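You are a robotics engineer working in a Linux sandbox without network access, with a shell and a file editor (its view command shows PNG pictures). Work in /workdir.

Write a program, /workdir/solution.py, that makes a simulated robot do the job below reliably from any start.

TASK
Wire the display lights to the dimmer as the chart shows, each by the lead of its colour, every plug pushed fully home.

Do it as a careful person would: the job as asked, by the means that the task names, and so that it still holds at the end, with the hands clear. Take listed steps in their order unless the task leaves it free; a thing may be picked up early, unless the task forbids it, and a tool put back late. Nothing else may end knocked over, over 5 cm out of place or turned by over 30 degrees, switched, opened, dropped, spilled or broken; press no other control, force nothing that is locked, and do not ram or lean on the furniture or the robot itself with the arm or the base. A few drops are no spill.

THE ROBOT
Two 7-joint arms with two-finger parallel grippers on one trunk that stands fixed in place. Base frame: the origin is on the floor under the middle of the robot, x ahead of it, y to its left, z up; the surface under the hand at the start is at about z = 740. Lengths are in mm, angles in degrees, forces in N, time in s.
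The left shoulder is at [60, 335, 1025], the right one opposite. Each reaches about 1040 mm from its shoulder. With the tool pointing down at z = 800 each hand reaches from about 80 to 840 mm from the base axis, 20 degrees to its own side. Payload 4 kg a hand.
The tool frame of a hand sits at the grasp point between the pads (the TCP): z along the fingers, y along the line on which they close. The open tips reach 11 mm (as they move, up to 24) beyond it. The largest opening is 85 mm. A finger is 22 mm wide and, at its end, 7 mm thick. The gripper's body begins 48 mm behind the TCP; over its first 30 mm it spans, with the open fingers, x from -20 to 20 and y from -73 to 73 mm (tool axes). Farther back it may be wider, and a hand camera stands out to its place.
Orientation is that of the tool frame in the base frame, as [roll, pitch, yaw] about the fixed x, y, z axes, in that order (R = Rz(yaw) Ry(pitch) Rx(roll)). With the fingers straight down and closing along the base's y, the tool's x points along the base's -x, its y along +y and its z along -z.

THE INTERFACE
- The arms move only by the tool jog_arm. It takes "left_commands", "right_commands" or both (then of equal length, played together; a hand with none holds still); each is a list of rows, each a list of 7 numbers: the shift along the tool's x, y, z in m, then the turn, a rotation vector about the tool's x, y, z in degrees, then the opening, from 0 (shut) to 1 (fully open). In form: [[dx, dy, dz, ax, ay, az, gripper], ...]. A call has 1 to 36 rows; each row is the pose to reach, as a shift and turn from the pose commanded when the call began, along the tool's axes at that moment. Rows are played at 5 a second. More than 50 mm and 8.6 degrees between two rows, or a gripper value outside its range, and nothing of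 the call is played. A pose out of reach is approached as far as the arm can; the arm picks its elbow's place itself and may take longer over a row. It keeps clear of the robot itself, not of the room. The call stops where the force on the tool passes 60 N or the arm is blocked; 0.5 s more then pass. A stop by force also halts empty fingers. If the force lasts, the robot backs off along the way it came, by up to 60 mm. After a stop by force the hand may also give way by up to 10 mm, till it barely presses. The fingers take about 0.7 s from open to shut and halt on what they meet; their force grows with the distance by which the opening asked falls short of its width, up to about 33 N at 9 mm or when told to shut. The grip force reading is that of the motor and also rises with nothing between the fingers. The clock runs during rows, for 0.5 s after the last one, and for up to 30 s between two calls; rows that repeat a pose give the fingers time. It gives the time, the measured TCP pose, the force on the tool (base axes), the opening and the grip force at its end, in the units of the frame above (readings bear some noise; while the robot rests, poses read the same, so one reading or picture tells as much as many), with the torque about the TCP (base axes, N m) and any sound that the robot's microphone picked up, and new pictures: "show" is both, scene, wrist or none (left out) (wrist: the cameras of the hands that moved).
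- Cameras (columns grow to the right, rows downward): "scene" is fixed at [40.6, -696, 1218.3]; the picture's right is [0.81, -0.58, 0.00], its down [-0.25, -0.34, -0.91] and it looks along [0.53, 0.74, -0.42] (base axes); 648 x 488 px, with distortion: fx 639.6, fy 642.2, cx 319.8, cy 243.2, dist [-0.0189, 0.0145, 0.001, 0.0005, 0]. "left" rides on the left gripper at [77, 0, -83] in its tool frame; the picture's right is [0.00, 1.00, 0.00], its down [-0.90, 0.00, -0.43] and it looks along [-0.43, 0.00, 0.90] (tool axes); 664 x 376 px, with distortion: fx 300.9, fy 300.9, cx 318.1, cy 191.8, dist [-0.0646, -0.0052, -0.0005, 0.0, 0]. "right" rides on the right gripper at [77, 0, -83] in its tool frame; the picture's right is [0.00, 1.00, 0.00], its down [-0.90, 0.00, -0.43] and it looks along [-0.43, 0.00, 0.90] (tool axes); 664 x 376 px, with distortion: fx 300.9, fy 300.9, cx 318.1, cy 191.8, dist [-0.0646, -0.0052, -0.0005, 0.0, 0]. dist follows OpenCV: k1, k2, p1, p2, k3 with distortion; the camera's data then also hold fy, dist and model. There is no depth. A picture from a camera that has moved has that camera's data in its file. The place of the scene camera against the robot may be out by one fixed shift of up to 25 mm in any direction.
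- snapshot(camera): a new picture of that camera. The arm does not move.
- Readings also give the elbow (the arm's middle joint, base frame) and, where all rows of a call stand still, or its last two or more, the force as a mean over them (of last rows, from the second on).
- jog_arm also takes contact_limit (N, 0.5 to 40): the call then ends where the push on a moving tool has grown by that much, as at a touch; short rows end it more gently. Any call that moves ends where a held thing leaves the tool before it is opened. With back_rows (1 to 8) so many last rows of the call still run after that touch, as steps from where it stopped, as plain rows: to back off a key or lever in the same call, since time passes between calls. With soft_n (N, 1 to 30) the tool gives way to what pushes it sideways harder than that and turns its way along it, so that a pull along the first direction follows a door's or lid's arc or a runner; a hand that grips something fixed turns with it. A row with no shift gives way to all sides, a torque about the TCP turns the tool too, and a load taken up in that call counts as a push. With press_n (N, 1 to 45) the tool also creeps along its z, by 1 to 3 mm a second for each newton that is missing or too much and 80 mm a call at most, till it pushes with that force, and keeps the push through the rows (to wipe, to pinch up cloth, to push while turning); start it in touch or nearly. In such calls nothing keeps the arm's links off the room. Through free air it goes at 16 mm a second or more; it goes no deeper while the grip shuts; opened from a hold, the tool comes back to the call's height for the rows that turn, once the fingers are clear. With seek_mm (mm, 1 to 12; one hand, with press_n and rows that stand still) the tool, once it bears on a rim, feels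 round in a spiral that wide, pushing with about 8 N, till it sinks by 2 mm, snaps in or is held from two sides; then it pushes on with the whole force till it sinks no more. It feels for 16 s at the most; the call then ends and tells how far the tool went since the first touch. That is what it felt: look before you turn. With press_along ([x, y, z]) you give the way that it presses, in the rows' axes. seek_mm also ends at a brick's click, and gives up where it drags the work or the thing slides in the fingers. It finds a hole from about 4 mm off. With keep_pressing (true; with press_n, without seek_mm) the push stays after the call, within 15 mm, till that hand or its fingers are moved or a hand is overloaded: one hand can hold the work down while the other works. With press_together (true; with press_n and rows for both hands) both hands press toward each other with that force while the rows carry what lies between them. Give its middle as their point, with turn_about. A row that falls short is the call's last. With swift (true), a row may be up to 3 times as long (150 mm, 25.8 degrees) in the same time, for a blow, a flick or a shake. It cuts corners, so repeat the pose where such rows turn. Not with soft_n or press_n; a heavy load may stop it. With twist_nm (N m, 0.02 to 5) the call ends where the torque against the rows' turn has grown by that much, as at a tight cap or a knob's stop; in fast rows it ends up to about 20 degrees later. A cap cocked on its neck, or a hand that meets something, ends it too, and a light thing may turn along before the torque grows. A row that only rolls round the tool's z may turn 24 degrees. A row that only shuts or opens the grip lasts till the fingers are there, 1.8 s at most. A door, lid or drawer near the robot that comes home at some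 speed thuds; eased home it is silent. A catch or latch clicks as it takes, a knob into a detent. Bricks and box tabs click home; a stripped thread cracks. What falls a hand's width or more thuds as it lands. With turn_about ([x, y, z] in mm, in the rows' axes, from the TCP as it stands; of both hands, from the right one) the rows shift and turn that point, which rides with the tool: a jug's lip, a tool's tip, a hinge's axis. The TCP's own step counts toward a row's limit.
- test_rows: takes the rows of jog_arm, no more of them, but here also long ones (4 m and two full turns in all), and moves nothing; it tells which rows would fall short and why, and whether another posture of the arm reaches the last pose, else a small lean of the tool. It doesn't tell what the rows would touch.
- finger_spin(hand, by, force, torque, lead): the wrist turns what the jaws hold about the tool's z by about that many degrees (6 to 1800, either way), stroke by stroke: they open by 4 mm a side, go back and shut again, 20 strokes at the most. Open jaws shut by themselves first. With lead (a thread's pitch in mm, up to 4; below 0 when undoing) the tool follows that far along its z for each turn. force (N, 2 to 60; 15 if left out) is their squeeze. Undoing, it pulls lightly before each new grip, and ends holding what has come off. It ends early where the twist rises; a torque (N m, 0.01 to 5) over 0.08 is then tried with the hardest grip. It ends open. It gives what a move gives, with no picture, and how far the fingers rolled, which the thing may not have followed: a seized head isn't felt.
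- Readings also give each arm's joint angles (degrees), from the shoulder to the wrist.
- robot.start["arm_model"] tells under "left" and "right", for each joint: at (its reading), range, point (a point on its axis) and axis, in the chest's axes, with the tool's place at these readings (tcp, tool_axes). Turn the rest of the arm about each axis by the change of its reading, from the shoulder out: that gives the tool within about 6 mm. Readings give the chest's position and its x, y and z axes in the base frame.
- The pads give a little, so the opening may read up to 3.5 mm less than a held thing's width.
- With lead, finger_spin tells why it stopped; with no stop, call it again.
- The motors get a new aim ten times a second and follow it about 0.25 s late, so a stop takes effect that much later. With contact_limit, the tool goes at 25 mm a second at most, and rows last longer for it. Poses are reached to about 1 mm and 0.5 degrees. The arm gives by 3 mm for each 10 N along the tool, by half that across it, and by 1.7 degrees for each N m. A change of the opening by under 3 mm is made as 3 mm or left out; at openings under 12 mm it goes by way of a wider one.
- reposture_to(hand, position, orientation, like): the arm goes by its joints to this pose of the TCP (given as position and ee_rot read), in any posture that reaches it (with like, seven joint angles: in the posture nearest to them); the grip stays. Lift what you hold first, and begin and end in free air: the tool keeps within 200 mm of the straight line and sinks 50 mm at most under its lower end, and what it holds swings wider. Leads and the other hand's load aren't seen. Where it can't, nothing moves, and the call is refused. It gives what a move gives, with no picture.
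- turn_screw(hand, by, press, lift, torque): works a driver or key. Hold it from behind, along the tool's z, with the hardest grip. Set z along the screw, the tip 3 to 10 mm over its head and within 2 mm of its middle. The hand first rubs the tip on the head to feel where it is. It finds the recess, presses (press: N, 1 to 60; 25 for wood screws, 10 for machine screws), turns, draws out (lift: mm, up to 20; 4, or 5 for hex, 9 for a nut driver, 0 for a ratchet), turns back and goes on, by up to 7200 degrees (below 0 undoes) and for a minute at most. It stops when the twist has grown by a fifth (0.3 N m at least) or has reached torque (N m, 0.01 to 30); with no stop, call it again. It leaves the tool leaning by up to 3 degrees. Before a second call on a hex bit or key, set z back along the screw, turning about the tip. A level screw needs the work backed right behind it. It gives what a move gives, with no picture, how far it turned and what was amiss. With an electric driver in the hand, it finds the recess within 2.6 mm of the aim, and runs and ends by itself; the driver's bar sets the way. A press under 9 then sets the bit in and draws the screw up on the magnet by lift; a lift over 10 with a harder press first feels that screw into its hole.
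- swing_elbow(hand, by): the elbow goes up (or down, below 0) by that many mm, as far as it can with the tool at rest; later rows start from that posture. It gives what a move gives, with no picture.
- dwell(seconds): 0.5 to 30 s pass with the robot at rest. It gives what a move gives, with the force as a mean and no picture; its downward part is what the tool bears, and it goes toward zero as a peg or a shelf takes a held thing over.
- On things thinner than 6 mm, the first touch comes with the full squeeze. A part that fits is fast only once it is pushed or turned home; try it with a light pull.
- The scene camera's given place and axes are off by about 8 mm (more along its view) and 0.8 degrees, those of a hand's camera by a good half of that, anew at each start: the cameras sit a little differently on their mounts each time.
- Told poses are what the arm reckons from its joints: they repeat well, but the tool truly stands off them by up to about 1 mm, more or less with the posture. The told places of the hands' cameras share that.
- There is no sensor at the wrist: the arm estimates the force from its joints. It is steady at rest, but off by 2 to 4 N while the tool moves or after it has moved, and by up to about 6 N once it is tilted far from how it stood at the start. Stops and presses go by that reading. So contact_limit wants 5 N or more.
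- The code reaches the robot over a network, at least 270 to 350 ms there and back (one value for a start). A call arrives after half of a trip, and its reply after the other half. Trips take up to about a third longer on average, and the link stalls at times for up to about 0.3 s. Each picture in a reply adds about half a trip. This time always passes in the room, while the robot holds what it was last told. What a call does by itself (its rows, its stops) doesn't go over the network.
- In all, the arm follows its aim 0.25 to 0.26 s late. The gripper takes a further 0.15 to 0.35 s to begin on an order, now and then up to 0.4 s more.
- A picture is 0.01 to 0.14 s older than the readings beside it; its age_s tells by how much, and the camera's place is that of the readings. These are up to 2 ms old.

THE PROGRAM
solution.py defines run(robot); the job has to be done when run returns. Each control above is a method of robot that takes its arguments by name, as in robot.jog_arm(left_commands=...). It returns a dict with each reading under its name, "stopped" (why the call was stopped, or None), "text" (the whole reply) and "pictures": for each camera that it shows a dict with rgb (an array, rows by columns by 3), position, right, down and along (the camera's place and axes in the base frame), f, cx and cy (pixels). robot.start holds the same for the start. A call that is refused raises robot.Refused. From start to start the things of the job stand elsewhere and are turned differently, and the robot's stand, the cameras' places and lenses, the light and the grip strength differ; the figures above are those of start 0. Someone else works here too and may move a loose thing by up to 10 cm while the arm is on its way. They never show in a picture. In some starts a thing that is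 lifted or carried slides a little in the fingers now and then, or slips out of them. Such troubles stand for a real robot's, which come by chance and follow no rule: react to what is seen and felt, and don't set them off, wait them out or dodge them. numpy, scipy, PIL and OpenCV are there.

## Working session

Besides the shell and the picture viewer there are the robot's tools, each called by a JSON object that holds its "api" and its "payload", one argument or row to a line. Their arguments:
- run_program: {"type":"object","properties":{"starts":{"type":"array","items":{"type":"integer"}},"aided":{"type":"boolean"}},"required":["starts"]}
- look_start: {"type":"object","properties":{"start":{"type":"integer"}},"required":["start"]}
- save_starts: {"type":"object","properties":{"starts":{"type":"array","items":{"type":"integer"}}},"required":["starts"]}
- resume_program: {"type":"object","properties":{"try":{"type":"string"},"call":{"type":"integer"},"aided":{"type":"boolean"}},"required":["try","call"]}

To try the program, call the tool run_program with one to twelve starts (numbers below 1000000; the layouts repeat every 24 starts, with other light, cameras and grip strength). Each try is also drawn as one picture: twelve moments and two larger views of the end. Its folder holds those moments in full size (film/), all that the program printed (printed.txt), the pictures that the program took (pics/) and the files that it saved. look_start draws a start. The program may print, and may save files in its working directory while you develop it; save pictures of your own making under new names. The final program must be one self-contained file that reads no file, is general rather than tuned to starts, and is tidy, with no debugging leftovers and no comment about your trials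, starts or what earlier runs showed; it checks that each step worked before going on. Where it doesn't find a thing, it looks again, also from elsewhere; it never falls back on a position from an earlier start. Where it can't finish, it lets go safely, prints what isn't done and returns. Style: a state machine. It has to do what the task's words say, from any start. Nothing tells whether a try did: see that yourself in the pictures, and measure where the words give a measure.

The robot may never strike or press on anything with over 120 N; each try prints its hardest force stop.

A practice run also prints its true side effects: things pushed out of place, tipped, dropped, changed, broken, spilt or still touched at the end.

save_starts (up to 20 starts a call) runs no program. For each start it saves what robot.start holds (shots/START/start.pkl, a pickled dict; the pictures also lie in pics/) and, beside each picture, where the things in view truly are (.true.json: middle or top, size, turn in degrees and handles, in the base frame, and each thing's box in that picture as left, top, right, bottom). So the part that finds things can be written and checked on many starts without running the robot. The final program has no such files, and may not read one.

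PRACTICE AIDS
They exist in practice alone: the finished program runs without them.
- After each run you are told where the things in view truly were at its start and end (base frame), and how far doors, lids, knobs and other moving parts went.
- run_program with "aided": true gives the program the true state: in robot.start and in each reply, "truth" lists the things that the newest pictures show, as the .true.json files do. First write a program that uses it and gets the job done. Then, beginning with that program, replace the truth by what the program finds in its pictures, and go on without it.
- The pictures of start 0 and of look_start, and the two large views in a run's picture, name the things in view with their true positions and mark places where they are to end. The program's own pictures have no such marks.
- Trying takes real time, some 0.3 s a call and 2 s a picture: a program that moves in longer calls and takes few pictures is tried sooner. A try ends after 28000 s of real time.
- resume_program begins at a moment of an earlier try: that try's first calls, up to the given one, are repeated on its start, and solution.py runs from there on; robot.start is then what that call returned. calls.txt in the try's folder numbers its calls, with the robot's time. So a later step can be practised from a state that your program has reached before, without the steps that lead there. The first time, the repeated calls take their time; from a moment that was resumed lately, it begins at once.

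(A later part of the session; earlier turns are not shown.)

```bash
cd /workdir && cat src/00*.py src/10_geometry.py src/20_pictures.py 2>/dev/null
```

```text
import itertools
from collections import Counter
from dataclasses import dataclass, field, replace
from functools import cached_property, lru_cache

import cv2
import numpy as np
from scipy import ndimage
from scipy.optimize import least_squares, linear_sum_assignment
from scipy.spatial.transform import Rotation

# ---------------------------------------------------------------------------
# Geometry. Lengths are in mm, angles in degrees, forces in N.
# ---------------------------------------------------------------------------

HANDS = ("left", "right")
SIDE = {"left": 1.0, "right": -1.0}
OTHER = {"left": "right", "right": "left"}
UP = np.array([0.0, 0.0, 1.0])
TABLE = 740.0
FULL_OPENING = 85.0
SHOULDER = np.array([60.0, 335.0, 1025.0])
WRIST_BEHIND_TCP = 309.0
REACH = (270.0, 715.0)              # from shoulder to wrist, well short of the arm's ends
WRIST_MIDDLE, WRIST_RANGE = 45.0, 150.0     # the wrist turns this far to both sides of an inward heading
CAMERA_AT = np.array([77.0, 0.0, -83.0])


def turn(axis, angle):
    cos, sin = np.cos(np.radians(angle)), np.sin(np.radians(angle))
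    return np.roll([[1.0, 0.0, 0.0], [0.0, cos, -sin], [0.0, sin, cos]], "xyz".index(axis), (0, 1))


def wrap(angle):
    return (angle + 180.0) % 360.0 - 180.0


def heading(yaw):
    return turn("z", yaw)[:, 0]


def lattice(*axes):
    """All combinations of these coordinates, one to a line."""
    return np.array(list(itertools.product(*axes)), float)


def box(x, y, z):
    """The eight corners of a box, given its three ranges."""
    return lattice(x, y, z)


@dataclass(frozen=True)
class Pose:
    p: np.ndarray
    R: np.ndarray

    def __matmul__(self, other):
        return Pose(self.apply(other.p), self.R @ other.R)

    def apply(self, points):
        return np.asarray(points, float) @ self.R.T + self.p

    def local(self, points):
        return (np.asarray(points, float) - self.p) @ self.R

    def inverse(self):
        return Pose(-self.p @ self.R, self.R.T)

    def shifted(self, by):
        return Pose(self.p + by, self.R)

    def at_height(self, z):
        return self.shifted(UP * (z - self.p[2]))

    def nudged(self, step):
        """This pose after a shift and a turn, both in its own axes."""
        return self @ Pose(np.array(step[:3], float), Rotation.from_rotvec(step[3:], degrees=True).as_matrix())

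    def step_to(self, other):
        change = self.inverse() @ other
        return np.r_[change.p, Rotation.from_matrix(change.R).as_rotvec(degrees=True)]

    @property
    def yaw(self):
        return float(np.degrees(np.arctan2(self.R[1, 0], self.R[0, 0])))


def level_pose(position, yaw):
    return Pose(np.array(position, float), turn("z", yaw))


def tool_axes(yaw, lean=0.0):
    """Fingers down and the camera behind, facing along yaw; lean swings the tips ahead."""
    return turn("z", yaw) @ turn("y", 180.0 - lean)


def tool_yaw(pose):
    """The way that a tool faces, as in tool_axes."""
    return float(np.degrees(np.arctan2(-pose.R[0, 1], pose.R[1, 1])))


def camera_over(position, yaw, lean):
    """The tool's pose that puts its camera at this position."""
    axes = tool_axes(yaw, lean)
    return Pose(np.array(position, float) - axes @ CAMERA_AT, axes)


def shoulder_to_wrist(hand, pose):
    return pose.apply([0.0, 0.0, -WRIST_BEHIND_TCP]) - SHOULDER * [1.0, SIDE[hand], 1.0]


def facing(hand, pose):
    """The tool's yaw, counted the way round that this hand's wrist turns to it."""
    middle = -SIDE[hand] * WRIST_MIDDLE
    return middle + wrap(tool_yaw(pose) - middle)


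def in_reach(hand, pose, spare=0.0):
    """Whether the arm reaches this pose, with so many mm and degrees to spare."""
    return (REACH[0] + spare <= np.linalg.norm(shoulder_to_wrist(hand, pose)) <= REACH[1] - spare
            and abs(facing(hand, pose) + SIDE[hand] * WRIST_MIDDLE) <= WRIST_RANGE - spare)


def within_reach(hand, pose):
    """The nearest pose at the same height that the arm reaches with ease."""
    arm = shoulder_to_wrist(hand, pose)
    flat = np.hypot(arm[0], arm[1])
    least, most = np.sqrt(np.maximum(np.square(REACH) - arm[2] ** 2, 1.0))
    return pose.shifted(arm * [1.0, 1.0, 0.0] * (np.clip(flat, least + 1.0, most - 1.0) / flat - 1.0))


def tip_reach(opening):
    """How far the finger tips stand beyond the TCP; they swing on links 57 mm long."""
    return float(np.sqrt(57.1 ** 2 - (opening / 2 - 5.5) ** 2) - 32.7)


@lru_cache(maxsize=None)
def finger_parts(opening):
    """The convex parts of both fingers, as corner points in the tool's axes."""
    pad, tip = opening / 2, tip_reach(opening)
    knuckle = box((-14, 14), (pad + 8, pad + 32), (tip - 58, tip - 47))
    parts = [box((-11, 11), (pad, pad + 7), (tip - 38, tip)),
             box((-8, 8), (pad + 7, pad + 14), (tip - 47, tip - 11)),
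             np.r_[box((-14, 14), (pad + 2, pad + 16), (tip - 47, tip - 38)), knuckle],
             np.r_[box((-20, 20), (pad + 1, pad + 14), (tip - 56, tip - 45)), knuckle,
                   box((-20, 20), (6, 62 + opening / 8), (-85, -65))]]
    return [part * [1, side, 1] for side in (1, -1) for part in parts]


# ---------------------------------------------------------------------------
# Pictures
# ---------------------------------------------------------------------------

class View:
    """One picture of a hand's camera, with the place from which it was taken."""

    def __init__(self, picture, hand, tool, opening, mounts):
        self.rgb = np.asarray(picture["rgb"])
        self.hand, self.tool, self.opening, self.mounts = hand, tool, opening, mounts
        axes = np.array([picture["right"], picture["down"], picture["along"]], float).T
        self.told = Pose(np.array(picture["position"], float), Rotation.from_matrix(axes).as_matrix())
        self.focal = np.array([picture["f"], picture.get("fy", picture["f"])], float)
        self.centre = np.array([picture["cx"], picture["cy"]], float)
        self.distortion = np.array(picture.get("dist", np.zeros(5)), float)

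    @property
    def pose(self):
        """The camera's place, corrected by what is known of its mount."""
        return self.told @ self.mounts[self.hand]

    def project(self, points, pose=None):
        local = (pose or self.pose).local(points)
        depth = np.maximum(local[..., 2], 1e-3)
        x, y = np.clip(local[..., 0] / depth, -1.5, 1.5), np.clip(local[..., 1] / depth, -1.0, 1.0)
        k1, k2, p1, p2, k3 = self.distortion
        r2 = x * x + y * y
        gain = 1 + r2 * (k1 + r2 * (k2 + r2 * k3))
        bent = np.stack([x * gain + 2 * p1 * x * y + p2 * (r2 + 2 * x * x),
                         y * gain + p1 * (r2 + 2 * y * y) + 2 * p2 * x * y], -1)
        return bent * self.focal + self.centre

    def on_plane(self, pixels, origin, normal):
        """Where the rays through these pixels meet a plane."""
        pixels = np.asarray(pixels, float)
        matrix = np.array([[self.focal[0], 0, self.centre[0]], [0, self.focal[1], self.centre[1]], [0, 0, 1]])
        flat = cv2.undistortPoints(pixels.reshape(-1, 1, 2), matrix, self.distortion).reshape(-1, 2)
        pose = self.pose
        rays = np.c_[flat, np.ones(len(flat))] @ pose.R.T
        points = pose.p + rays * (((origin - pose.p) @ normal) / (rays @ normal))[:, None]
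        return points.reshape(pixels.shape[:-1] + (3,))

    @property
    def table_points(self):
        """For each pixel, where its ray meets the plane of the table."""
        pixels = np.moveaxis(np.mgrid[:self.rgb.shape[0], :self.rgb.shape[1]][::-1], 0, -1)
        return self.on_plane(pixels, UP * TABLE, UP)

    def sample(self, image, points):
        """An image of this view, read off at a grid of points in space; zero outside it."""
        pixels = self.project(points).astype(np.float32)
        return cv2.remap(image, pixels[..., 0], pixels[..., 1], cv2.INTER_LINEAR)

    def covered_by(self, parts, margin=0):
        """The pixels that these convex parts cover."""
        mask = np.zeros(self.rgb.shape[:2], np.uint8)
        for part in parts:
            if self.pose.local(part)[:, 2].min() > 10:
                cv2.fillConvexPoly(mask, cv2.convexHull(np.round(self.project(part)).astype(np.int32)), 1)
        return cv2.dilate(mask, disc(margin)) > 0

    def unhidden(self, margin):
        """One where the picture shows the room, zero at its rim and on the fingers."""
        mask = ~self.covered_by([self.tool.apply(part) for part in finger_parts(self.opening)], margin)
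        mask[:2] = mask[-2:] = mask[:, :2] = mask[:, -2:] = False
        return mask.astype(np.float32)

    @cached_property
    def balanced(self):
        """The picture, scaled so that the pale table top reads one in each channel."""
        image = cv2.GaussianBlur(self.rgb.astype(np.float32), (0, 0), 0.6)
        pixels = image[:260:3, ::3].reshape(-1, 3)
        light = pixels.sum(1)
        low, high = np.percentile(light, [55, 92])
        return image / np.median(pixels[(light >= low) & (light <= high)], 0)

    @cached_property
    def grey(self):
        return self.balanced.mean(2)

    @cached_property
    def colours(self):
        """For each colour of lead, how much of each pixel it covers."""
        red, green, blue = np.moveaxis(self.balanced + 0.02, 2, 0)
        tints = {"red": (red - green) / (red + green), "blue": (blue - red) / (blue + red),
                 "yellow": (green - blue) / (green + blue)}
        shares = {colour: np.clip((tint - 0.05) / 0.34, 0, 1) for colour, tint in tints.items()}
        shares["red"] *= np.clip(1 - 2 * shares["yellow"], 0, 1)
        bright = self.balanced.max(2)
        ground = cv2.morphologyEx(cv2.blur(bright, (3, 3)), cv2.MORPH_CLOSE, np.ones((51, 51), np.uint8))
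        shares["black"] = np.clip((0.72 - bright / (ground + 0.01)) / 0.38, 0, 1) * np.clip(1.3 - 2 * np.max([*shares.values()], 0), 0, 1)
        return shares


def disc(radius):
    return cv2.getStructuringElement(cv2.MORPH_ELLIPSE, (2 * int(radius) + 1,) * 2)


def grid(frame, xs, ys, zs):
    """Points along two of a frame's axes; the third is given as one number."""
    return frame.apply(np.stack(np.meshgrid(xs, ys, zs, indexing="ij"), -1).squeeze())


def peak_offset(before, at, after):
    return 0.5 * (before - after) / min(before - 2 * at + after, -1e-9)


def peak(profile):
    """Where a profile is highest, to a fraction of a step."""
    k = 1 + int(np.argmax(profile[1:-1]))
    return k + float(np.clip(peak_offset(*profile[k - 1:k + 2]), -1, 1))
```

```bash
cd /workdir && cat src/30_row.py src/35_chart.py
```

```text
# ---------------------------------------------------------------------------
# The row of boxes and its sockets. The row's frame stands on the table in the
# plane of the boxes' fronts: x into the boxes, y along them, z up.
# ---------------------------------------------------------------------------

SOCKET_HEIGHT = 30.0


def box_feet(view):
    """Points at which, going away from the robot, the pale table gives way to something large and dark."""
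    xs, ys = np.arange(250.0, 1000.0, 1.0), np.arange(-800.0, 800.0, 2.0)
    points = grid(level_pose([0.0, 0.0, TABLE], 0.0), xs, ys, 0.0)
    grey, seen = view.sample(view.grey, points), view.sample(view.unhidden(16), points) > 0.99
    dark = cv2.morphologyEx(((grey < 0.55) & seen).astype(np.uint8), cv2.MORPH_OPEN, np.ones((21, 13), np.uint8))
    pale = ndimage.uniform_filter1d(((grey > 0.62) & seen).astype(float), 24, axis=0)
    step = np.gradient(ndimage.gaussian_filter(grey, 1.0), axis=0)
    feet = [[xs[i - 4 + np.argmin(step[i - 4:i + 16, j])], ys[j], TABLE]
            for i, j in np.argwhere(np.diff(dark.astype(int), axis=0) > 0)
            if 20 <= i < len(xs) - 20 and pale[i - 20, j] > 0.4]
    return np.array(feet).reshape(-1, 3)


def find_row(views):
    """The frame of the nearest line along which dark boxes stand."""
    feet = np.concatenate([box_feet(view) for view in views])
    lines = [np.abs(feet @ heading(yaw) - depth) < 6 for yaw in np.arange(-30.0, 30.1, 1.0)
             for depth in np.unique(np.round(feet @ heading(yaw) / 4) * 4)]
    lines = [line for line in lines if line.sum() >= 60]
    if not lines:
        return None
    nearest = np.median(feet[min(lines, key=lambda line: np.median(feet[line, 0])), 0])
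    feet = feet[max((line for line in lines if np.median(feet[line, 0]) < nearest + 60), key=np.sum)]
    slope, depth = np.polyfit(feet[:, 1], feet[:, 0], 1)
    return level_pose([depth, 0.0, TABLE], -np.degrees(np.arctan(slope)))


def table_depth(views, row):
    """How far the pale table top reaches from the row toward the robot, as far as these views show it."""
    xs, ys = np.arange(-450.0, -150.0), np.arange(-280.0, 280.0, 4.0)
    strips = [view.sample(view.grey, grid(row, xs, row.local(view.pose.p)[1] + ys, 0.0)) for view in views]
    profile = np.median(np.hstack(strips), 1)
    return -float(xs[np.argmax(profile > 0.82 * np.median(profile[-60:]))])


def socket_patterns(kind, pitch):
    """The look of a socket's mouth and of its rim, as two orthonormal patterns with no mean."""
    y, z = np.meshgrid(np.arange(-26, 27) * pitch, np.arange(-15, 16) * pitch, indexing="ij")
    outside = np.hypot(y, z) - 3.1 if kind == "round" else np.maximum(np.abs(y) - 6.5, np.abs(z) - 2.8)
    looks = [np.ones_like(y), 1 / (1 + np.exp(outside / 0.45)), np.exp(-0.5 * ((outside - 0.8) / 0.8) ** 2)]
    patterns = np.linalg.qr(np.stack(looks, -1).reshape(-1, 3))[0].T
    return patterns[1:].reshape(2, *y.shape).astype(np.float32)


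def find_sockets(view, row):
    """The empty sockets in one view of the row's front, each as its kind and its pixel."""
    pitch = 0.4
    ys = row.local(view.pose.p)[1] + np.arange(-230.0, 230.0, pitch)
    zs = SOCKET_HEIGHT + np.arange(-16.0, 16.0, pitch)
    points = grid(row, 0.0, ys, zs)
    image = np.log(view.sample(view.balanced, points) + 0.2)
    usable = cv2.erode(view.sample(view.unhidden(6), points), np.ones((53, 31), np.uint8), borderValue=0) > 0.99
    sight = points - view.pose.p
    usable &= (sight @ row.R[:, 0] > 0.45 * np.linalg.norm(sight, axis=-1)) & (np.abs(zs - SOCKET_HEIGHT) < 7)
    found = []
    for kind in ("round", "flat"):
        patterns = socket_patterns(kind, pitch)
        window = np.ones_like(patterns[0])
        spread = cv2.filter2D(image ** 2, -1, window) - cv2.filter2D(image, -1, window) ** 2 / window.size
        explained = sum(cv2.filter2D(image, -1, pattern) ** 2 for pattern in patterns).sum(2)
        score = explained / (spread.sum(2) + 1e-4 * window.size)
        for i, j in np.argwhere(usable & (score > 0.5) & (score == ndimage.maximum_filter(score, 21))):
            point = row.apply([0.0, ys[i] + pitch * peak_offset(*score[i - 1:i + 2, j]),
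                               zs[j] + pitch * peak_offset(*score[i, j - 1:j + 2])])
            found.append((score[i, j], kind, point))
    kept = []
    for _, kind, point in sorted(found, key=lambda entry: -entry[0]):
        if all(np.linalg.norm(point - other) > 15 for _, other in kept):
            kept.append((kind, point))
    return [(kind, view.project(point)) for kind, point in kept]


def finger_marks(views):
    """Where one hand's open fingers end in its pictures: (point from the told camera, picture axis, pixel)."""
    view, marks = views[0], []
    grey = np.percentile([each.grey for each in views], 85, axis=0)
    pad, tip = view.opening / 2, tip_reach(view.opening)
    for side in (1, -1):
        column, line = np.round(view.project(view.tool.apply([0.0, side * (pad + 3), tip]), view.told)).astype(int)
        window = grey[line - 50:line + 50, column + side * 60:column - side * 60:-side]
        pieces = ndimage.label(cv2.morphologyEx((window < 0.5).astype(np.uint8), cv2.MORPH_OPEN, disc(3)))[0]
        finger = np.argwhere(pieces == np.bincount(pieces[-1], minlength=2)[1:].argmax() + 1)
        top, inner = finger[:, 0].min(), finger[:, 1].max()
        if top < 6 or inner > window.shape[1] - 7:
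            continue
        down = -np.gradient(window[top - 5:top + 5, finger[finger[:, 0] <= top + 1, 1]].mean(1))
        inward = np.gradient(window[finger[finger[:, 1] == inner, 0], inner - 4:inner + 6].mean(0))
        marks += [([10.0, side * (pad + 3.5), tip - 0.7], 1, line - 50 + top - 5 + peak(down)),
                  ([-10.0, side * pad, tip - 2.0], 0, column + side * (60 - (inner - 4 + peak(inward))))]
    return [(np.mean([each.told.local(each.tool.apply(point)) for each in views], 0), axis, pixel)
            for point, axis, pixel in marks]


@dataclass(eq=False)
class Socket:
    along: float                    # its place along the row
    sightings: list = field(default_factory=list)
    kinds: list = field(default_factory=list)
    filled: bool = False

    @property
    def kind(self):
        return max(("flat", "round"), key=self.kinds.count)


def group_sightings(row, views, trust_depth):
    """The sockets that at least two of these views show, from left to right."""
    sockets = []
    for view in views:
        feet = row.local(box_feet(view))[:, 0] if not trust_depth else np.zeros(0)
        feet = feet[np.abs(feet) < 20]
        front = row.shifted(row.R[:, 0] * (np.median(feet) if len(feet) > 15 else 0.0))
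        for kind, pixel in find_sockets(view, front):
            along = row.local(view.on_plane(pixel, front.p, front.R[:, 0]))[1]
            socket = next((socket for socket in sockets if abs(socket.along - along) < 14), None)
            if socket is None:
                sockets.append(socket := Socket(along))
            socket.sightings.append((view, pixel))
            socket.kinds.append(kind)
    return sorted((socket for socket in sockets if len(socket.sightings) > 1), key=lambda socket: -socket.along)


def adjust(row, sockets, marks, mounts):
    """Fits the row, its sockets and the mounts of both cameras to all sightings and finger marks."""
    origin = level_pose(np.zeros(3), 0.0)

    def unpack(values):
        fitted = {hand: origin.nudged(values[6 * k:6 * k + 6]) for k, hand in enumerate(HANDS)}
        return fitted, row.nudged([values[12], 0.0, 0.0, 0.0, 0.0, values[13]]), values[14:]

    def misses(values):
        fitted, frame, places = unpack(values)
        return np.reshape([view.project(frame.apply([0.0, along, SOCKET_HEIGHT]), view.told @ fitted[view.hand]) - pixel
                           for socket, along in zip(sockets, places) for view, pixel in socket.sightings], (-1, 2))

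    def residuals(values):
        fitted = unpack(values)[0]
        fingers = [view.project(point, fitted[view.hand])[axis] - pixel
                   for view, found in marks for point, axis, pixel in found]
        priors = values / np.r_[[20, 20, 30, 2, 2, 2] * 2, np.full(len(values) - 12, 1e3)]
        return np.r_[misses(values).ravel(), fingers, priors[:14]]

    start = np.r_[np.zeros(14), [socket.along for socket in sockets]]
    best = least_squares(residuals, least_squares(residuals, start, loss="soft_l1").x, loss="cauchy", f_scale=1.0).x
    errors = iter(np.linalg.norm(misses(best), axis=1))
    fitted, frame, places = unpack(best)
    mounts.update(fitted)
    for socket, along in zip(sockets, places):
        socket.along = along
        socket.sightings = [sighting for sighting in socket.sightings if next(errors) < 2.5]
    return frame


def measure_row(row, views, mounts):
    """Calibrates the cameras and measures the row; returns it with the sockets that were seen well."""
    by_hand = [[view for view in views if view.hand == hand] for hand in HANDS]
    marks = [(own[0], finger_marks(own)) for own in by_hand if own]
    sockets = []
    for stage in range(3):
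        row = adjust(row, sockets, marks, mounts)
        if stage < 2:
            sockets = group_sightings(row, views, trust_depth=stage > 0)
    return row, [socket for socket in sockets if len(socket.sightings) > 1]


# ---------------------------------------------------------------------------
# The chart. Each of its four lines has a bar in a lead's colour, between the
# number of a dimmer socket and the name of a light. These are matched with
# the lettering over the sockets.
# ---------------------------------------------------------------------------

def bar_ends(share):
    """The two ends, the chart's left one first, of the largest level bar in a colour's share of a picture."""
    count, labels, stats, _ = cv2.connectedComponentsWithStats((share > 0.4).astype(np.uint8))
    bars = [k for k in range(1, count) if stats[k, 2] > max(50, 2.2 * stats[k, 3]) and stats[k, 4] > 3 * stats[k, 2]]
    if not bars:
        return None
    y, x = np.nonzero(labels == max(bars, key=lambda k: stats[k, 4]))
    ends = np.array([x.max(), x.min()], float)
    return np.c_[ends, np.polyval(np.polyfit(x, y, 1), ends)]


def chart_lines(view, row):
    """For each line of the chart, from the top: its colour, and a straightened picture of it, left to right."""
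    behind = view.unhidden(3) * (row.local(view.table_points)[..., 0] > 130)
    ends = {colour: bar_ends(view.colours[colour] * behind) for colour in view.colours if colour != "black"}
    if any(found is None for found in ends.values()):
        return []
    colours, readings = sorted(ends, key=lambda colour: -ends[colour][:, 1].mean()), []
    for gap in range(4):
        order = colours[:gap] + ["black"] + colours[gap:]
        corners = lattice([order.index(colour) for colour in colours], (0, 1))[:, ::-1]
        pixels = np.concatenate([ends[colour] for colour in colours])
        matrix = cv2.findHomography(corners, pixels)[0]
        if matrix is None:
            continue
        miss = np.abs(cv2.perspectiveTransform(corners[None], matrix)[0] - pixels).mean()
        strips = [cv2.warpPerspective(view.grey, matrix @ [[1 / 150, 0, -1.0], [0, 1 / 50, line - 0.6], [0, 0, 1]],
                                      (450, 60), flags=cv2.INTER_LINEAR | cv2.WARP_INVERSE_MAP) for line in range(4)]
        black = strips[gap][18:42, 170:280].min(0).max() / (np.median(strips[gap][:, 170:280]) + 0.01)
        readings.append((miss / 4 + black, list(zip(order, strips))))
    flaw, lines = min(readings, key=lambda reading: reading[0], default=(1.0, []))
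    return lines if flaw < 0.85 else []


def lettering(socket, row, half_width):
    """The writing over a socket, dark on pale, from the view that faces it best."""
    view = min((view for view, _ in socket.sightings), key=lambda view: abs(row.local(view.pose.p)[1] - socket.along))
    ys = socket.along + np.arange(half_width, -half_width, -0.5)
    writing, bare = (view.sample(view.grey, grid(row, 0.0, ys, zs)).T for zs in (np.arange(57.0, 38.0, -0.5), (35, 36)))
    return writing if writing.mean() < bare.mean() else -writing


def resemblance(writing, picture):
    """How well this writing, at whatever size, is found in a picture."""
    sizes = [(round(writing.shape[1] * scale), round(writing.shape[0] * scale * aspect))
             for scale in np.geomspace(0.45, 1.25, 20) for aspect in (0.8, 0.9, 1.0, 1.12, 1.25)]
    return max(cv2.matchTemplate(picture, cv2.resize(writing, size, interpolation=cv2.INTER_AREA),
                                 cv2.TM_CCOEFF_NORMED).max()
               for size in sizes if size[0] < picture.shape[1] and size[1] < picture.shape[0])


def read_wiring(view, row, sockets):
    """The dimmer's and the light's socket for each colour, and how well the worst name matched."""
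    first = min(range(5), key=lambda k: sockets[k].along - sockets[k + 3].along)
    dimmer, lights = sockets[first:first + 4], sockets[:first] + sockets[first + 4:]
    lines = chart_lines(view, row)
    if not lines:
        return {}, 0.0
    numbers = np.array([[resemblance(lettering(socket, row, 7.0), strip[:, 116:148]) for socket in dimmer]
                        for _, strip in lines]) + 0.3 * np.eye(4)
    names = np.array([[resemblance(lettering(socket, row, 29.0), strip[:, 300:]) for socket in lights]
                      for _, strip in lines])
    orders, each = list(itertools.permutations(range(4))), np.arange(4)
    choices = [(a, b) for a in orders for b in orders if all(dimmer[i].kind == lights[j].kind for i, j in zip(a, b))]
    if not choices:
        return {}, 0.0
    a, b = max(choices, key=lambda choice: numbers[each, choice[0]].sum() + names[each, choice[1]].sum())
    return {colour: (dimmer[i], lights[j]) for (colour, _), i, j in zip(lines, a, b)}, float(names[each, b].min())
```

```bash
cd /workdir && cat src/40_plugs.py src/50_planning.py
```

```text
# ---------------------------------------------------------------------------
# Plugs and cords. A plug's frame sits in the middle of its body, with x
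# toward its tip and z up.
# ---------------------------------------------------------------------------

PLUG_WIDTH = {"round": 12.0, "flat": 16.0}
PLUG_HEIGHT = 12.0
PLUG_FRONT, PLUG_TIP, PLUG_REAR = 13.5, 23.0, -13.0
CORD_WIDTH = 4.5
CORD_START = 36.0                   # from a plug's middle to the nearest place where the fingers can take its cord
LEAD_LENGTH = 540.0                 # between the middles of its plugs


def plug_parts(width):
    """A plug's body and the stiff part of its cord, as corner points."""
    return [box((PLUG_REAR, PLUG_FRONT), (-width / 2, width / 2), (-6, 6)), box((-25, PLUG_REAR), (-4, 4), (-4, 4))]


def weighted(*groups):
    """Probes: points and their weights, from groups of points that share a weight among them."""
    return (np.concatenate([points for _, points in groups]),
            np.concatenate([np.full(len(points), weight / len(points)) for weight, points in groups]))


def plug_probes(width, heights):
    """Probes on and around a plug, at which its colour sums to about one on a true plug."""
    edge, rear, front = width / 2 - 0.8, PLUG_REAR + 0.8, PLUG_FRONT - 0.8
    return weighted((0.4, lattice(np.linspace(rear, front - 3, 7), (-edge, edge), heights)),
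                    (0.1, lattice((rear,), (-edge, edge), heights)),
                    (0.15, lattice((front,), np.linspace(-edge, edge, 4), heights[-1:])),
                    (0.15, lattice((-9, -3, 3, 9), (0,), heights[-1:])),
                    (0.2, lattice((-16, -19, -22, -26, -30), (0,), (-1,))),
                    (-0.4, lattice((-10, 0, 10), (-edge - 8, edge + 8), (0,))),
                    (-0.1, lattice((27, 30, 33), (0,), (-1,))),
                    (-0.1, lattice((-22,), (-8, 8), (0,))))


def cord_probes(rear, front):
    """The same for a straight piece of cord."""
    along = np.linspace(rear, front, 7)
    return weighted((1.1, lattice(along, (-1.3, 0, 1.3), (0,))), (-0.3, lattice(along, (-5.5, 5.5), (0,))))


def placed(points, places):
    """Points of a frame, set down at each of these places (x, y, z, yaw)."""
    cos, sin = np.cos(np.radians(places[:, 3:])), np.sin(np.radians(places[:, 3:]))
    x, y, z = points.T
    return places[:, None, :3] + np.stack([cos * x - sin * y, sin * x + cos * y, z + 0 * cos], -1)


def places_around(pose, steps):
    """Places (x, y, z, yaw) at these steps (ahead, left, up, turn) from a level pose."""
    return np.c_[pose.apply(steps[:, :3]), pose.yaw + steps[:, 3]]


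def pose_at(place):
    return level_pose(place[:3], place[3])


def rate(view, image, probes, places):
    """The weighted sum of an image over the probes, set down at each of these places."""
    points, weights = probes
    return np.concatenate([view.sample(image, placed(points, some)) @ weights
                           for some in np.array_split(places, len(places) // 8000 + 1)])


def fit(view, evidence, width, place):
    """The level plug near this place that fits the picture best, and how well."""
    probes, steps = plug_probes(width, (-5.2, 0, 5.2)), np.arange(-2, 3)
    moves = lattice(steps, steps, (0,), steps * 3.5)
    for size in (2.0, 1.0, 0.5, 0.25):
        places = place + size * moves
        scores = rate(view, evidence, probes, places)
        place = places[np.argmax(scores)]
    return pose_at(place), float(scores.max())


class Sight:
    """What one view shows of the leads on the table in front of the row."""

    def __init__(self, view, row, depth, seated):
        self.view, self.edge = view, row.nudged([-depth, 0, 0, 0, 0, 0])
        boxes = [row.apply(box((-1, 90), (along, along + 40), (0, 62))) for along in np.arange(-700.0, 700.0, 40.0)]
        ahead = row.local(view.table_points)[..., 0]
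        shown = view.unhidden(3) * (ahead < 0) * (ahead > -depth) * ~view.covered_by(boxes)
        self.shares = {colour: share * shown for colour, share in view.colours.items()}
        self.clutter = np.max([*self.shares.values()], 0)
        self.loose = ~view.covered_by([pose.apply(part) for pose in seated for part in plug_parts(16)], 3)

    def plugs(self, colour, width):
        """The loose plugs of this colour, best first. Where another lead covers one, that counts half."""
        view = self.view
        reach = 1.2 * (view.pose.p[2] - TABLE)
        steps = np.arange(-reach, reach, 2.5)
        spots = grid(level_pose([*view.pose.p[:2], TABLE + PLUG_HEIGHT / 2], 0.0), steps, steps, 0.0)
        own = cv2.GaussianBlur(view.sample(self.shares[colour] * self.loose, spots), (0, 0), 1.8)
        own *= np.hypot(steps[:, None], steps) < reach
        seeds = spots[own > 0.33][np.argsort(-own[own > 0.33])[:1500]]
        if not len(seeds):
            return []
        places = np.c_[np.repeat(seeds, 18, 0), np.tile(np.arange(0.0, 360.0, 20.0), len(seeds))]
        evidence = np.maximum(self.shares[colour], 0.5 * self.clutter) * self.loose
        scores = rate(view, evidence, plug_probes(width, (0,)), places)
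        found = []
        while len(found) < 12 and scores.max() > 0.45:
            best = places[np.argmax(scores)]
            scores[np.linalg.norm(places[:, :2] - best[:2], axis=1) < 11] = 0
            found += [Piece(colour, width, *fit(view, evidence, width, best + [0, 0, 0, about]), self)
                      for about in (0, 180)]
        return distinct(plug for plug in found if plug.score > 0.6)

    def cord_near(self, piece):
        """The pieces of cord that this view shows at and near one that another view showed."""
        found = []
        for along in (0.0, -10.0, 10.0, -20.0, 20.0):
            steps = lattice((along,), np.arange(-22.0, 22.1, 0.5), (0,), np.arange(-40.0, 41.0, 4.0))
            places = places_around(piece.pose, steps)
            scores = rate(self.view, self.shares[piece.colour], cord_probes(-11, 11), places)
            best = np.argmax(scores - np.abs(steps[:, 1]) / 80)
            if scores[best] > 0.6 and piece.arc - along >= CORD_START:
                found.append(replace(piece, pose=pose_at(places[best]), sight=self, arc=piece.arc - along))
        return found


@dataclass(eq=False)
class Piece:
    """A plug, or a piece of cord with its x toward the plug that is to be fetched by it."""
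    colour: str
    width: float
    pose: Pose
    score: float
    sight: Sight
    arc: float = 0.0                # along the cord to that plug
    hangs: bool = False             # the cord runs on over the table's edge

    XS, YS = np.arange(-40.0, 41.0), np.arange(-28.0, 29.0)

    @property
    def is_plug(self):
        return self.arc == 0

    @property
    def height(self):
        return PLUG_HEIGHT if self.is_plug else CORD_WIDTH

    @cached_property
    def strays(self):
        """Two maps over XS and YS: of all that lies on, under or beside this piece, and of its bulky parts."""
        view, shares = self.sight.view, dict(self.sight.shares)
        own = [box((-60, -25 if self.is_plug else 60), (-5, 5), (-5 if self.is_plug else 0, 0))]
        if self.is_plug:
            own += plug_parts(self.width)
            tip = box((PLUG_FRONT, PLUG_TIP + 1), (-self.width / 2, self.width / 2), (-6, 3))
            shares["black"] = shares["black"] * ~view.covered_by([self.pose.apply(tip)], 1)
        shares[self.colour] = shares[self.colour] * ~view.covered_by(map(self.pose.apply, own), 2)
        taken = view.sample(np.max([*shares.values()], 0), grid(self.pose, self.XS, self.YS, 0.0)) > 0.55
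        return [cv2.morphologyEx(taken.astype(np.uint8), cv2.MORPH_OPEN, shape) for shape in (disc(1), disc(4))]

    def stray_area(self, middle, half_length, half_width, bulky=False):
        return int(self.strays[bulky][np.abs(self.XS - middle) <= half_length][:, np.abs(self.YS) <= half_width].sum())


def distinct(plugs):
    """The best of these plugs, without those that overlap a better one."""
    kept = []
    for plug in sorted(plugs, key=lambda plug: -plug.score):
        offsets = [np.abs(other.pose.local(plug.pose.p)) for other in kept]
        if not any(offset[0] < 24 and offset[1] < 10 for offset in offsets):
            kept.append(plug)
    return kept


def follow_cord(sights, plug, length):
    """The visible pieces of the cord that leaves a plug; it is followed under other leads too."""
    steps, probes = lattice((0,), np.arange(-3.0, 3.1, 0.75), (0,), np.arange(-48.0, 49.0, 6.0)), cord_probes(0, 15)
    pose, pieces, hidden = plug.pose.nudged([-24, 0, 0, 0, 0, 180]), [], 0
    for arc in np.arange(30.0, length, 6.0):
        sag = min(arc / 120, 1.0) * (plug.pose.p[2] - TABLE - CORD_WIDTH / 2)
        places = places_around(pose.at_height(plug.pose.p[2] - sag), steps)
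        own = np.array([rate(sight.view, sight.shares[plug.colour], probes, places) for sight in sights])
        any_lead = np.max([rate(sight.view, sight.clutter, probes, places) for sight in sights], 0)
        best = np.argmax(own.max(0) + 0.3 * any_lead - np.abs(steps[:, 1]) / 25 - np.abs(steps[:, 3]) / 160)
        pose = pose_at(places[best]).nudged([6, 0, 0, 0, 0, 0])
        score = float(own[:, best].max())
        hidden = 0 if score > 0.35 else hidden + 1
        if hidden > 5:
            break
        if score > 0.55 and arc >= CORD_START:
            lying = pose.nudged([0, 0, 0, 0, 0, 180]).at_height(TABLE + CORD_WIDTH / 2)
            pieces.append(replace(plug, width=CORD_WIDTH, pose=lying, sight=sights[np.argmax(own[:, best])], arc=float(arc)))
    return pieces


def far_end(sights, colour, seat):
    """The pieces of cord by which the other end of a lead that is home at one end can be fetched."""
    pieces = follow_cord(sights, Piece(colour, CORD_WIDTH, seat, 0.5, sights[0]), LEAD_LENGTH - CORD_START)
    hangs = any(piece.sight.edge.local(piece.pose.p)[0] < 50 for piece in pieces[-1:])
    return [replace(piece, pose=piece.pose.nudged([0, 0, 0, 0, 0, 180]), arc=LEAD_LENGTH - piece.arc, hangs=hangs)
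            for piece in pieces[::-2] if piece.arc > 200]


def standing_out(view, colour, width, seat):
    """How far a plug of this colour stands out of its socket, judged by its rear edge; None if it isn't there."""
    offsets = np.arange(-18.0, 18.1, 0.25)
    across = np.linspace(-1, 1, 13) * (width / 2 - 0.7)
    strip = view.sample(view.colours[colour], grid(seat, PLUG_REAR + offsets, across, -PLUG_HEIGHT / 2))
    profile = np.minimum(strip[:, across < -3.3].mean(1), strip[:, across > 3.3].mean(1))
    rise = ndimage.gaussian_filter1d(profile, 4.0, order=1)
    edge = offsets[0] + 0.25 * peak(rise * (offsets < 6))
    return -float(edge) if profile[(offsets > edge + 2) & (offsets < edge + 14)].mean() > 0.45 else None


# ---------------------------------------------------------------------------
# Planning of grasps, and of places at which to lay a plug down
# ---------------------------------------------------------------------------

GRIP_SHIFT = -4.0                   # at best the pads hold a plug this far ahead of its middle
CARRY_HEIGHT = 85.0                 # of a carried plug, above the table
TURNING_ROOM = 110.0                # a hand this far from the row can turn freely
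TRAIL = 120.0                       # a plug that is held by its cord is taken to trail at most this far from the fingers


@lru_cache(maxsize=None)
def gripper_points(opening):
    """Points all over the fingers, the gripper's body and its camera, in the tool's axes."""
    parts = [*finger_parts(opening), box((-45, 45), (-45, 45), (-200, -80)), box((-62, 0), (-30, 30), (-200, -100)),
             box((40, 104), (-27, 27), (-125, -58))]
    points = [a + (b - a) * share for part in parts for a, b in itertools.combinations(part, 2)
              for share in np.linspace(0, 1, 5)]
    return np.unique(np.round(points), axis=0)


def gripper_is_clear(tool, opening, row, seated):
    """Whether the gripper keeps off the table, the boxes, what stands on them, and the plugs that are home."""
    x, y, z = row.local(tool.apply(gripper_points(opening))).T
    hits = (z < -3) | ((x > -3) & (z < 64)) | ((x > 20) & (z < 225))
    for pose in seated:
        hits |= (x > -42) & (np.abs(y - row.local(pose.p)[1]) < 11) & (np.abs(z - SOCKET_HEIGHT) < 9)
    return not hits.any()


@dataclass(eq=False)
class Grasp:
    hand: str
    piece: Piece
    shift: float                    # along the piece, from its middle
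    lean: float = 0.0
    about: float = 0.0              # 180 with the camera ahead of the piece

    @property
    def opening(self):
        return self.piece.width + (10.0 if self.piece.is_plug else 12.0)

    @cached_property
    def point(self):
        return self.piece.pose.apply([self.shift, 0.0, 0.0])

    @cached_property
    def plug_pose(self):
        """The plug that is moved. Held by its cord, it is taken to trail straight ahead of the fingers."""
        pose = self.piece.pose
        return pose.shifted(pose.R[:, 0] * min(self.piece.arc, TRAIL) + UP * (PLUG_HEIGHT - self.piece.height) / 2)

    @cached_property
    def pinched(self):
        """The area of stray cord that would come between the pads."""
        return self.piece.stray_area(self.shift, 12, self.piece.width / 2 + (1.5 if self.piece.is_plug else 6.0))

    @cached_property
    def trodden(self):
        """The area of stray cord under and between the fingers."""
        return self.piece.stray_area(self.shift, 13, self.opening / 2 + 9)

    @cached_property
    def tool(self):
        """The tool's pose: its tips just off the table, or just above a cord that lies beside the plug."""
        axes = tool_axes(self.piece.pose.yaw + self.about, self.lean)
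        lowest = (finger_parts(self.piece.width)[0] @ axes.T)[:, 2].min()
        clearance = 4.5 if self.piece.is_plug and self.trodden > 8 else 1.3
        return Pose(self.point + axes[:, 2] * (clearance - self.piece.height / 2 - lowest) / axes[2, 2], axes)

    @property
    def is_in_reach(self):
        return in_reach(self.hand, self.tool) and in_reach(self.hand, self.tool.shifted(UP * CARRY_HEIGHT))

    def inserts(self, seat):
        """Whether a plug that is held like this can be pushed into this seat."""
        return (self.piece.is_plug and GRIP_SHIFT - 5 <= self.shift <= GRIP_SHIFT and self.lean >= 0
                and not self.about and self.pinched < 8
                and in_reach(self.hand, seat @ self.piece.pose.inverse() @ self.tool))

    @property
    def awkwardness(self):
        hold = abs(self.shift - GRIP_SHIFT) / 25 if self.piece.is_plug else 0.5 + self.piece.arc / 70
        blocked = self.trodden > 125 or self.piece.stray_area(self.shift, 11, self.opening / 2 + 7, bulky=True) > 10
        return (hold + abs(self.lean) / 30 + self.about / 300 + self.pinched / 8 + self.trodden / 100 + 4.0 * blocked
                + 4.0 * max(0.8 - self.piece.score, 0.0) + 0.4 * self.piece.hangs * (SIDE[self.hand] * self.point[1] < 0))

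    def likeness(self, other):
        """How much this grasp should be shunned because the other one has led to nothing."""
        distance = np.linalg.norm(other.point - self.point)
        if other.piece.colour != self.piece.colour or distance > 26:
            return 0.0
        return 0.8 + 1.0 * (distance < 8) + 0.6 * (other.hand == self.hand and other.about == self.about)


def grasps_of(piece):
    """All the ways of taking a piece that are worth a thought."""
    shifts = (GRIP_SHIFT, GRIP_SHIFT - 5, 4.0, 12.0, 18.0, -14.0, -18.0) if piece.is_plug else (0.0,)
    leans = (0.0, 10.0, 20.0, -15.0) if piece.is_plug else (0.0, 15.0, -15.0)
    return [Grasp(hand, piece, shift, lean, about)
            for hand in HANDS for shift in shifts for lean in leans for about in (0.0, 180.0)]


def would_curl(plug, plugs, socket, sockets):
    """Whether a lead would get a loop in it: it lies smoothly if its left plug goes to its left socket."""
    leftward = sum(each.pose.R[:, 1] for each in plugs)
    left_plug = max(plugs, key=lambda each: each.pose.p @ leftward)
    return (plug is left_plug) != (socket is max(sockets, key=lambda each: each.along))


def is_handy(plug_pose, seat):
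    """Whether one of the hands can take a plug from this pose straight to its seat."""
    grips = [Pose(np.array([GRIP_SHIFT, 0.0, 0.0]), tool_axes(0.0, lean)).nudged([0, 0, -20, 0, 0, 0])
             for lean in (0.0, 10.0, 20.0)]
    return any(in_reach(hand, seat @ grip) and in_reach(hand, plug_pose @ grip, spare=35.0)
               for hand in HANDS for grip in grips)


def resting_places(now, arc, row, sockets, sights, anchors, used):
    """Poses at which to lay a held plug, the best first: near by, clear of other leads and within its lead's length.

    A plug that is held by its cord, `arc` behind it, only follows well when it is drawn straight back.
    """
    steps = lattice(np.arange(-240.0, -99.0, 20.0), np.arange(sockets[-1].along - 60, sockets[0].along + 61, 20.0),
                    (PLUG_HEIGHT / 2,), (0, 25, -25, 50, -50, 90, -90, 135, -135))
    places = places_around(row, steps + [0.0, 0.0, 0.0, now.yaw - row.yaw])
    around = lattice(np.arange(-28.0, 29.0, 3.0), np.arange(-27.0, 28.0, 3.0), (-3,))
    clutter = np.max([rate(sight.view, sight.clutter, (around, np.full(len(around), 9.0)), places)
                      for sight in sights], 0)
    moved = (places[:, :2] - now.p[:2]) @ [1, 1j] / np.exp(1j * np.radians(places[:, 3]))
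    costs = clutter / 30 + np.abs(moved) / 100 + np.abs(steps[:, 3]) / 60
    if arc:
        costs += (np.abs(moved.imag) + 2 * np.maximum(moved.real + 50, 0)) * arc / 3000
    fingers = placed(np.array([[-min(arc, TRAIL), 0.0, 0.0]]), places)[:, 0]
    costs += sum(np.maximum(np.linalg.norm(fingers - pose.p, axis=1) - 0.72 * (LEAD_LENGTH - arc), 0) / 4 for pose in anchors)
    costs += sum(1.0 * (np.linalg.norm(places[:, :3] - pose.p, axis=1) < 30) for pose in used)
    return [pose_at(place) for place in places[np.argsort(costs)[:600]]]
```

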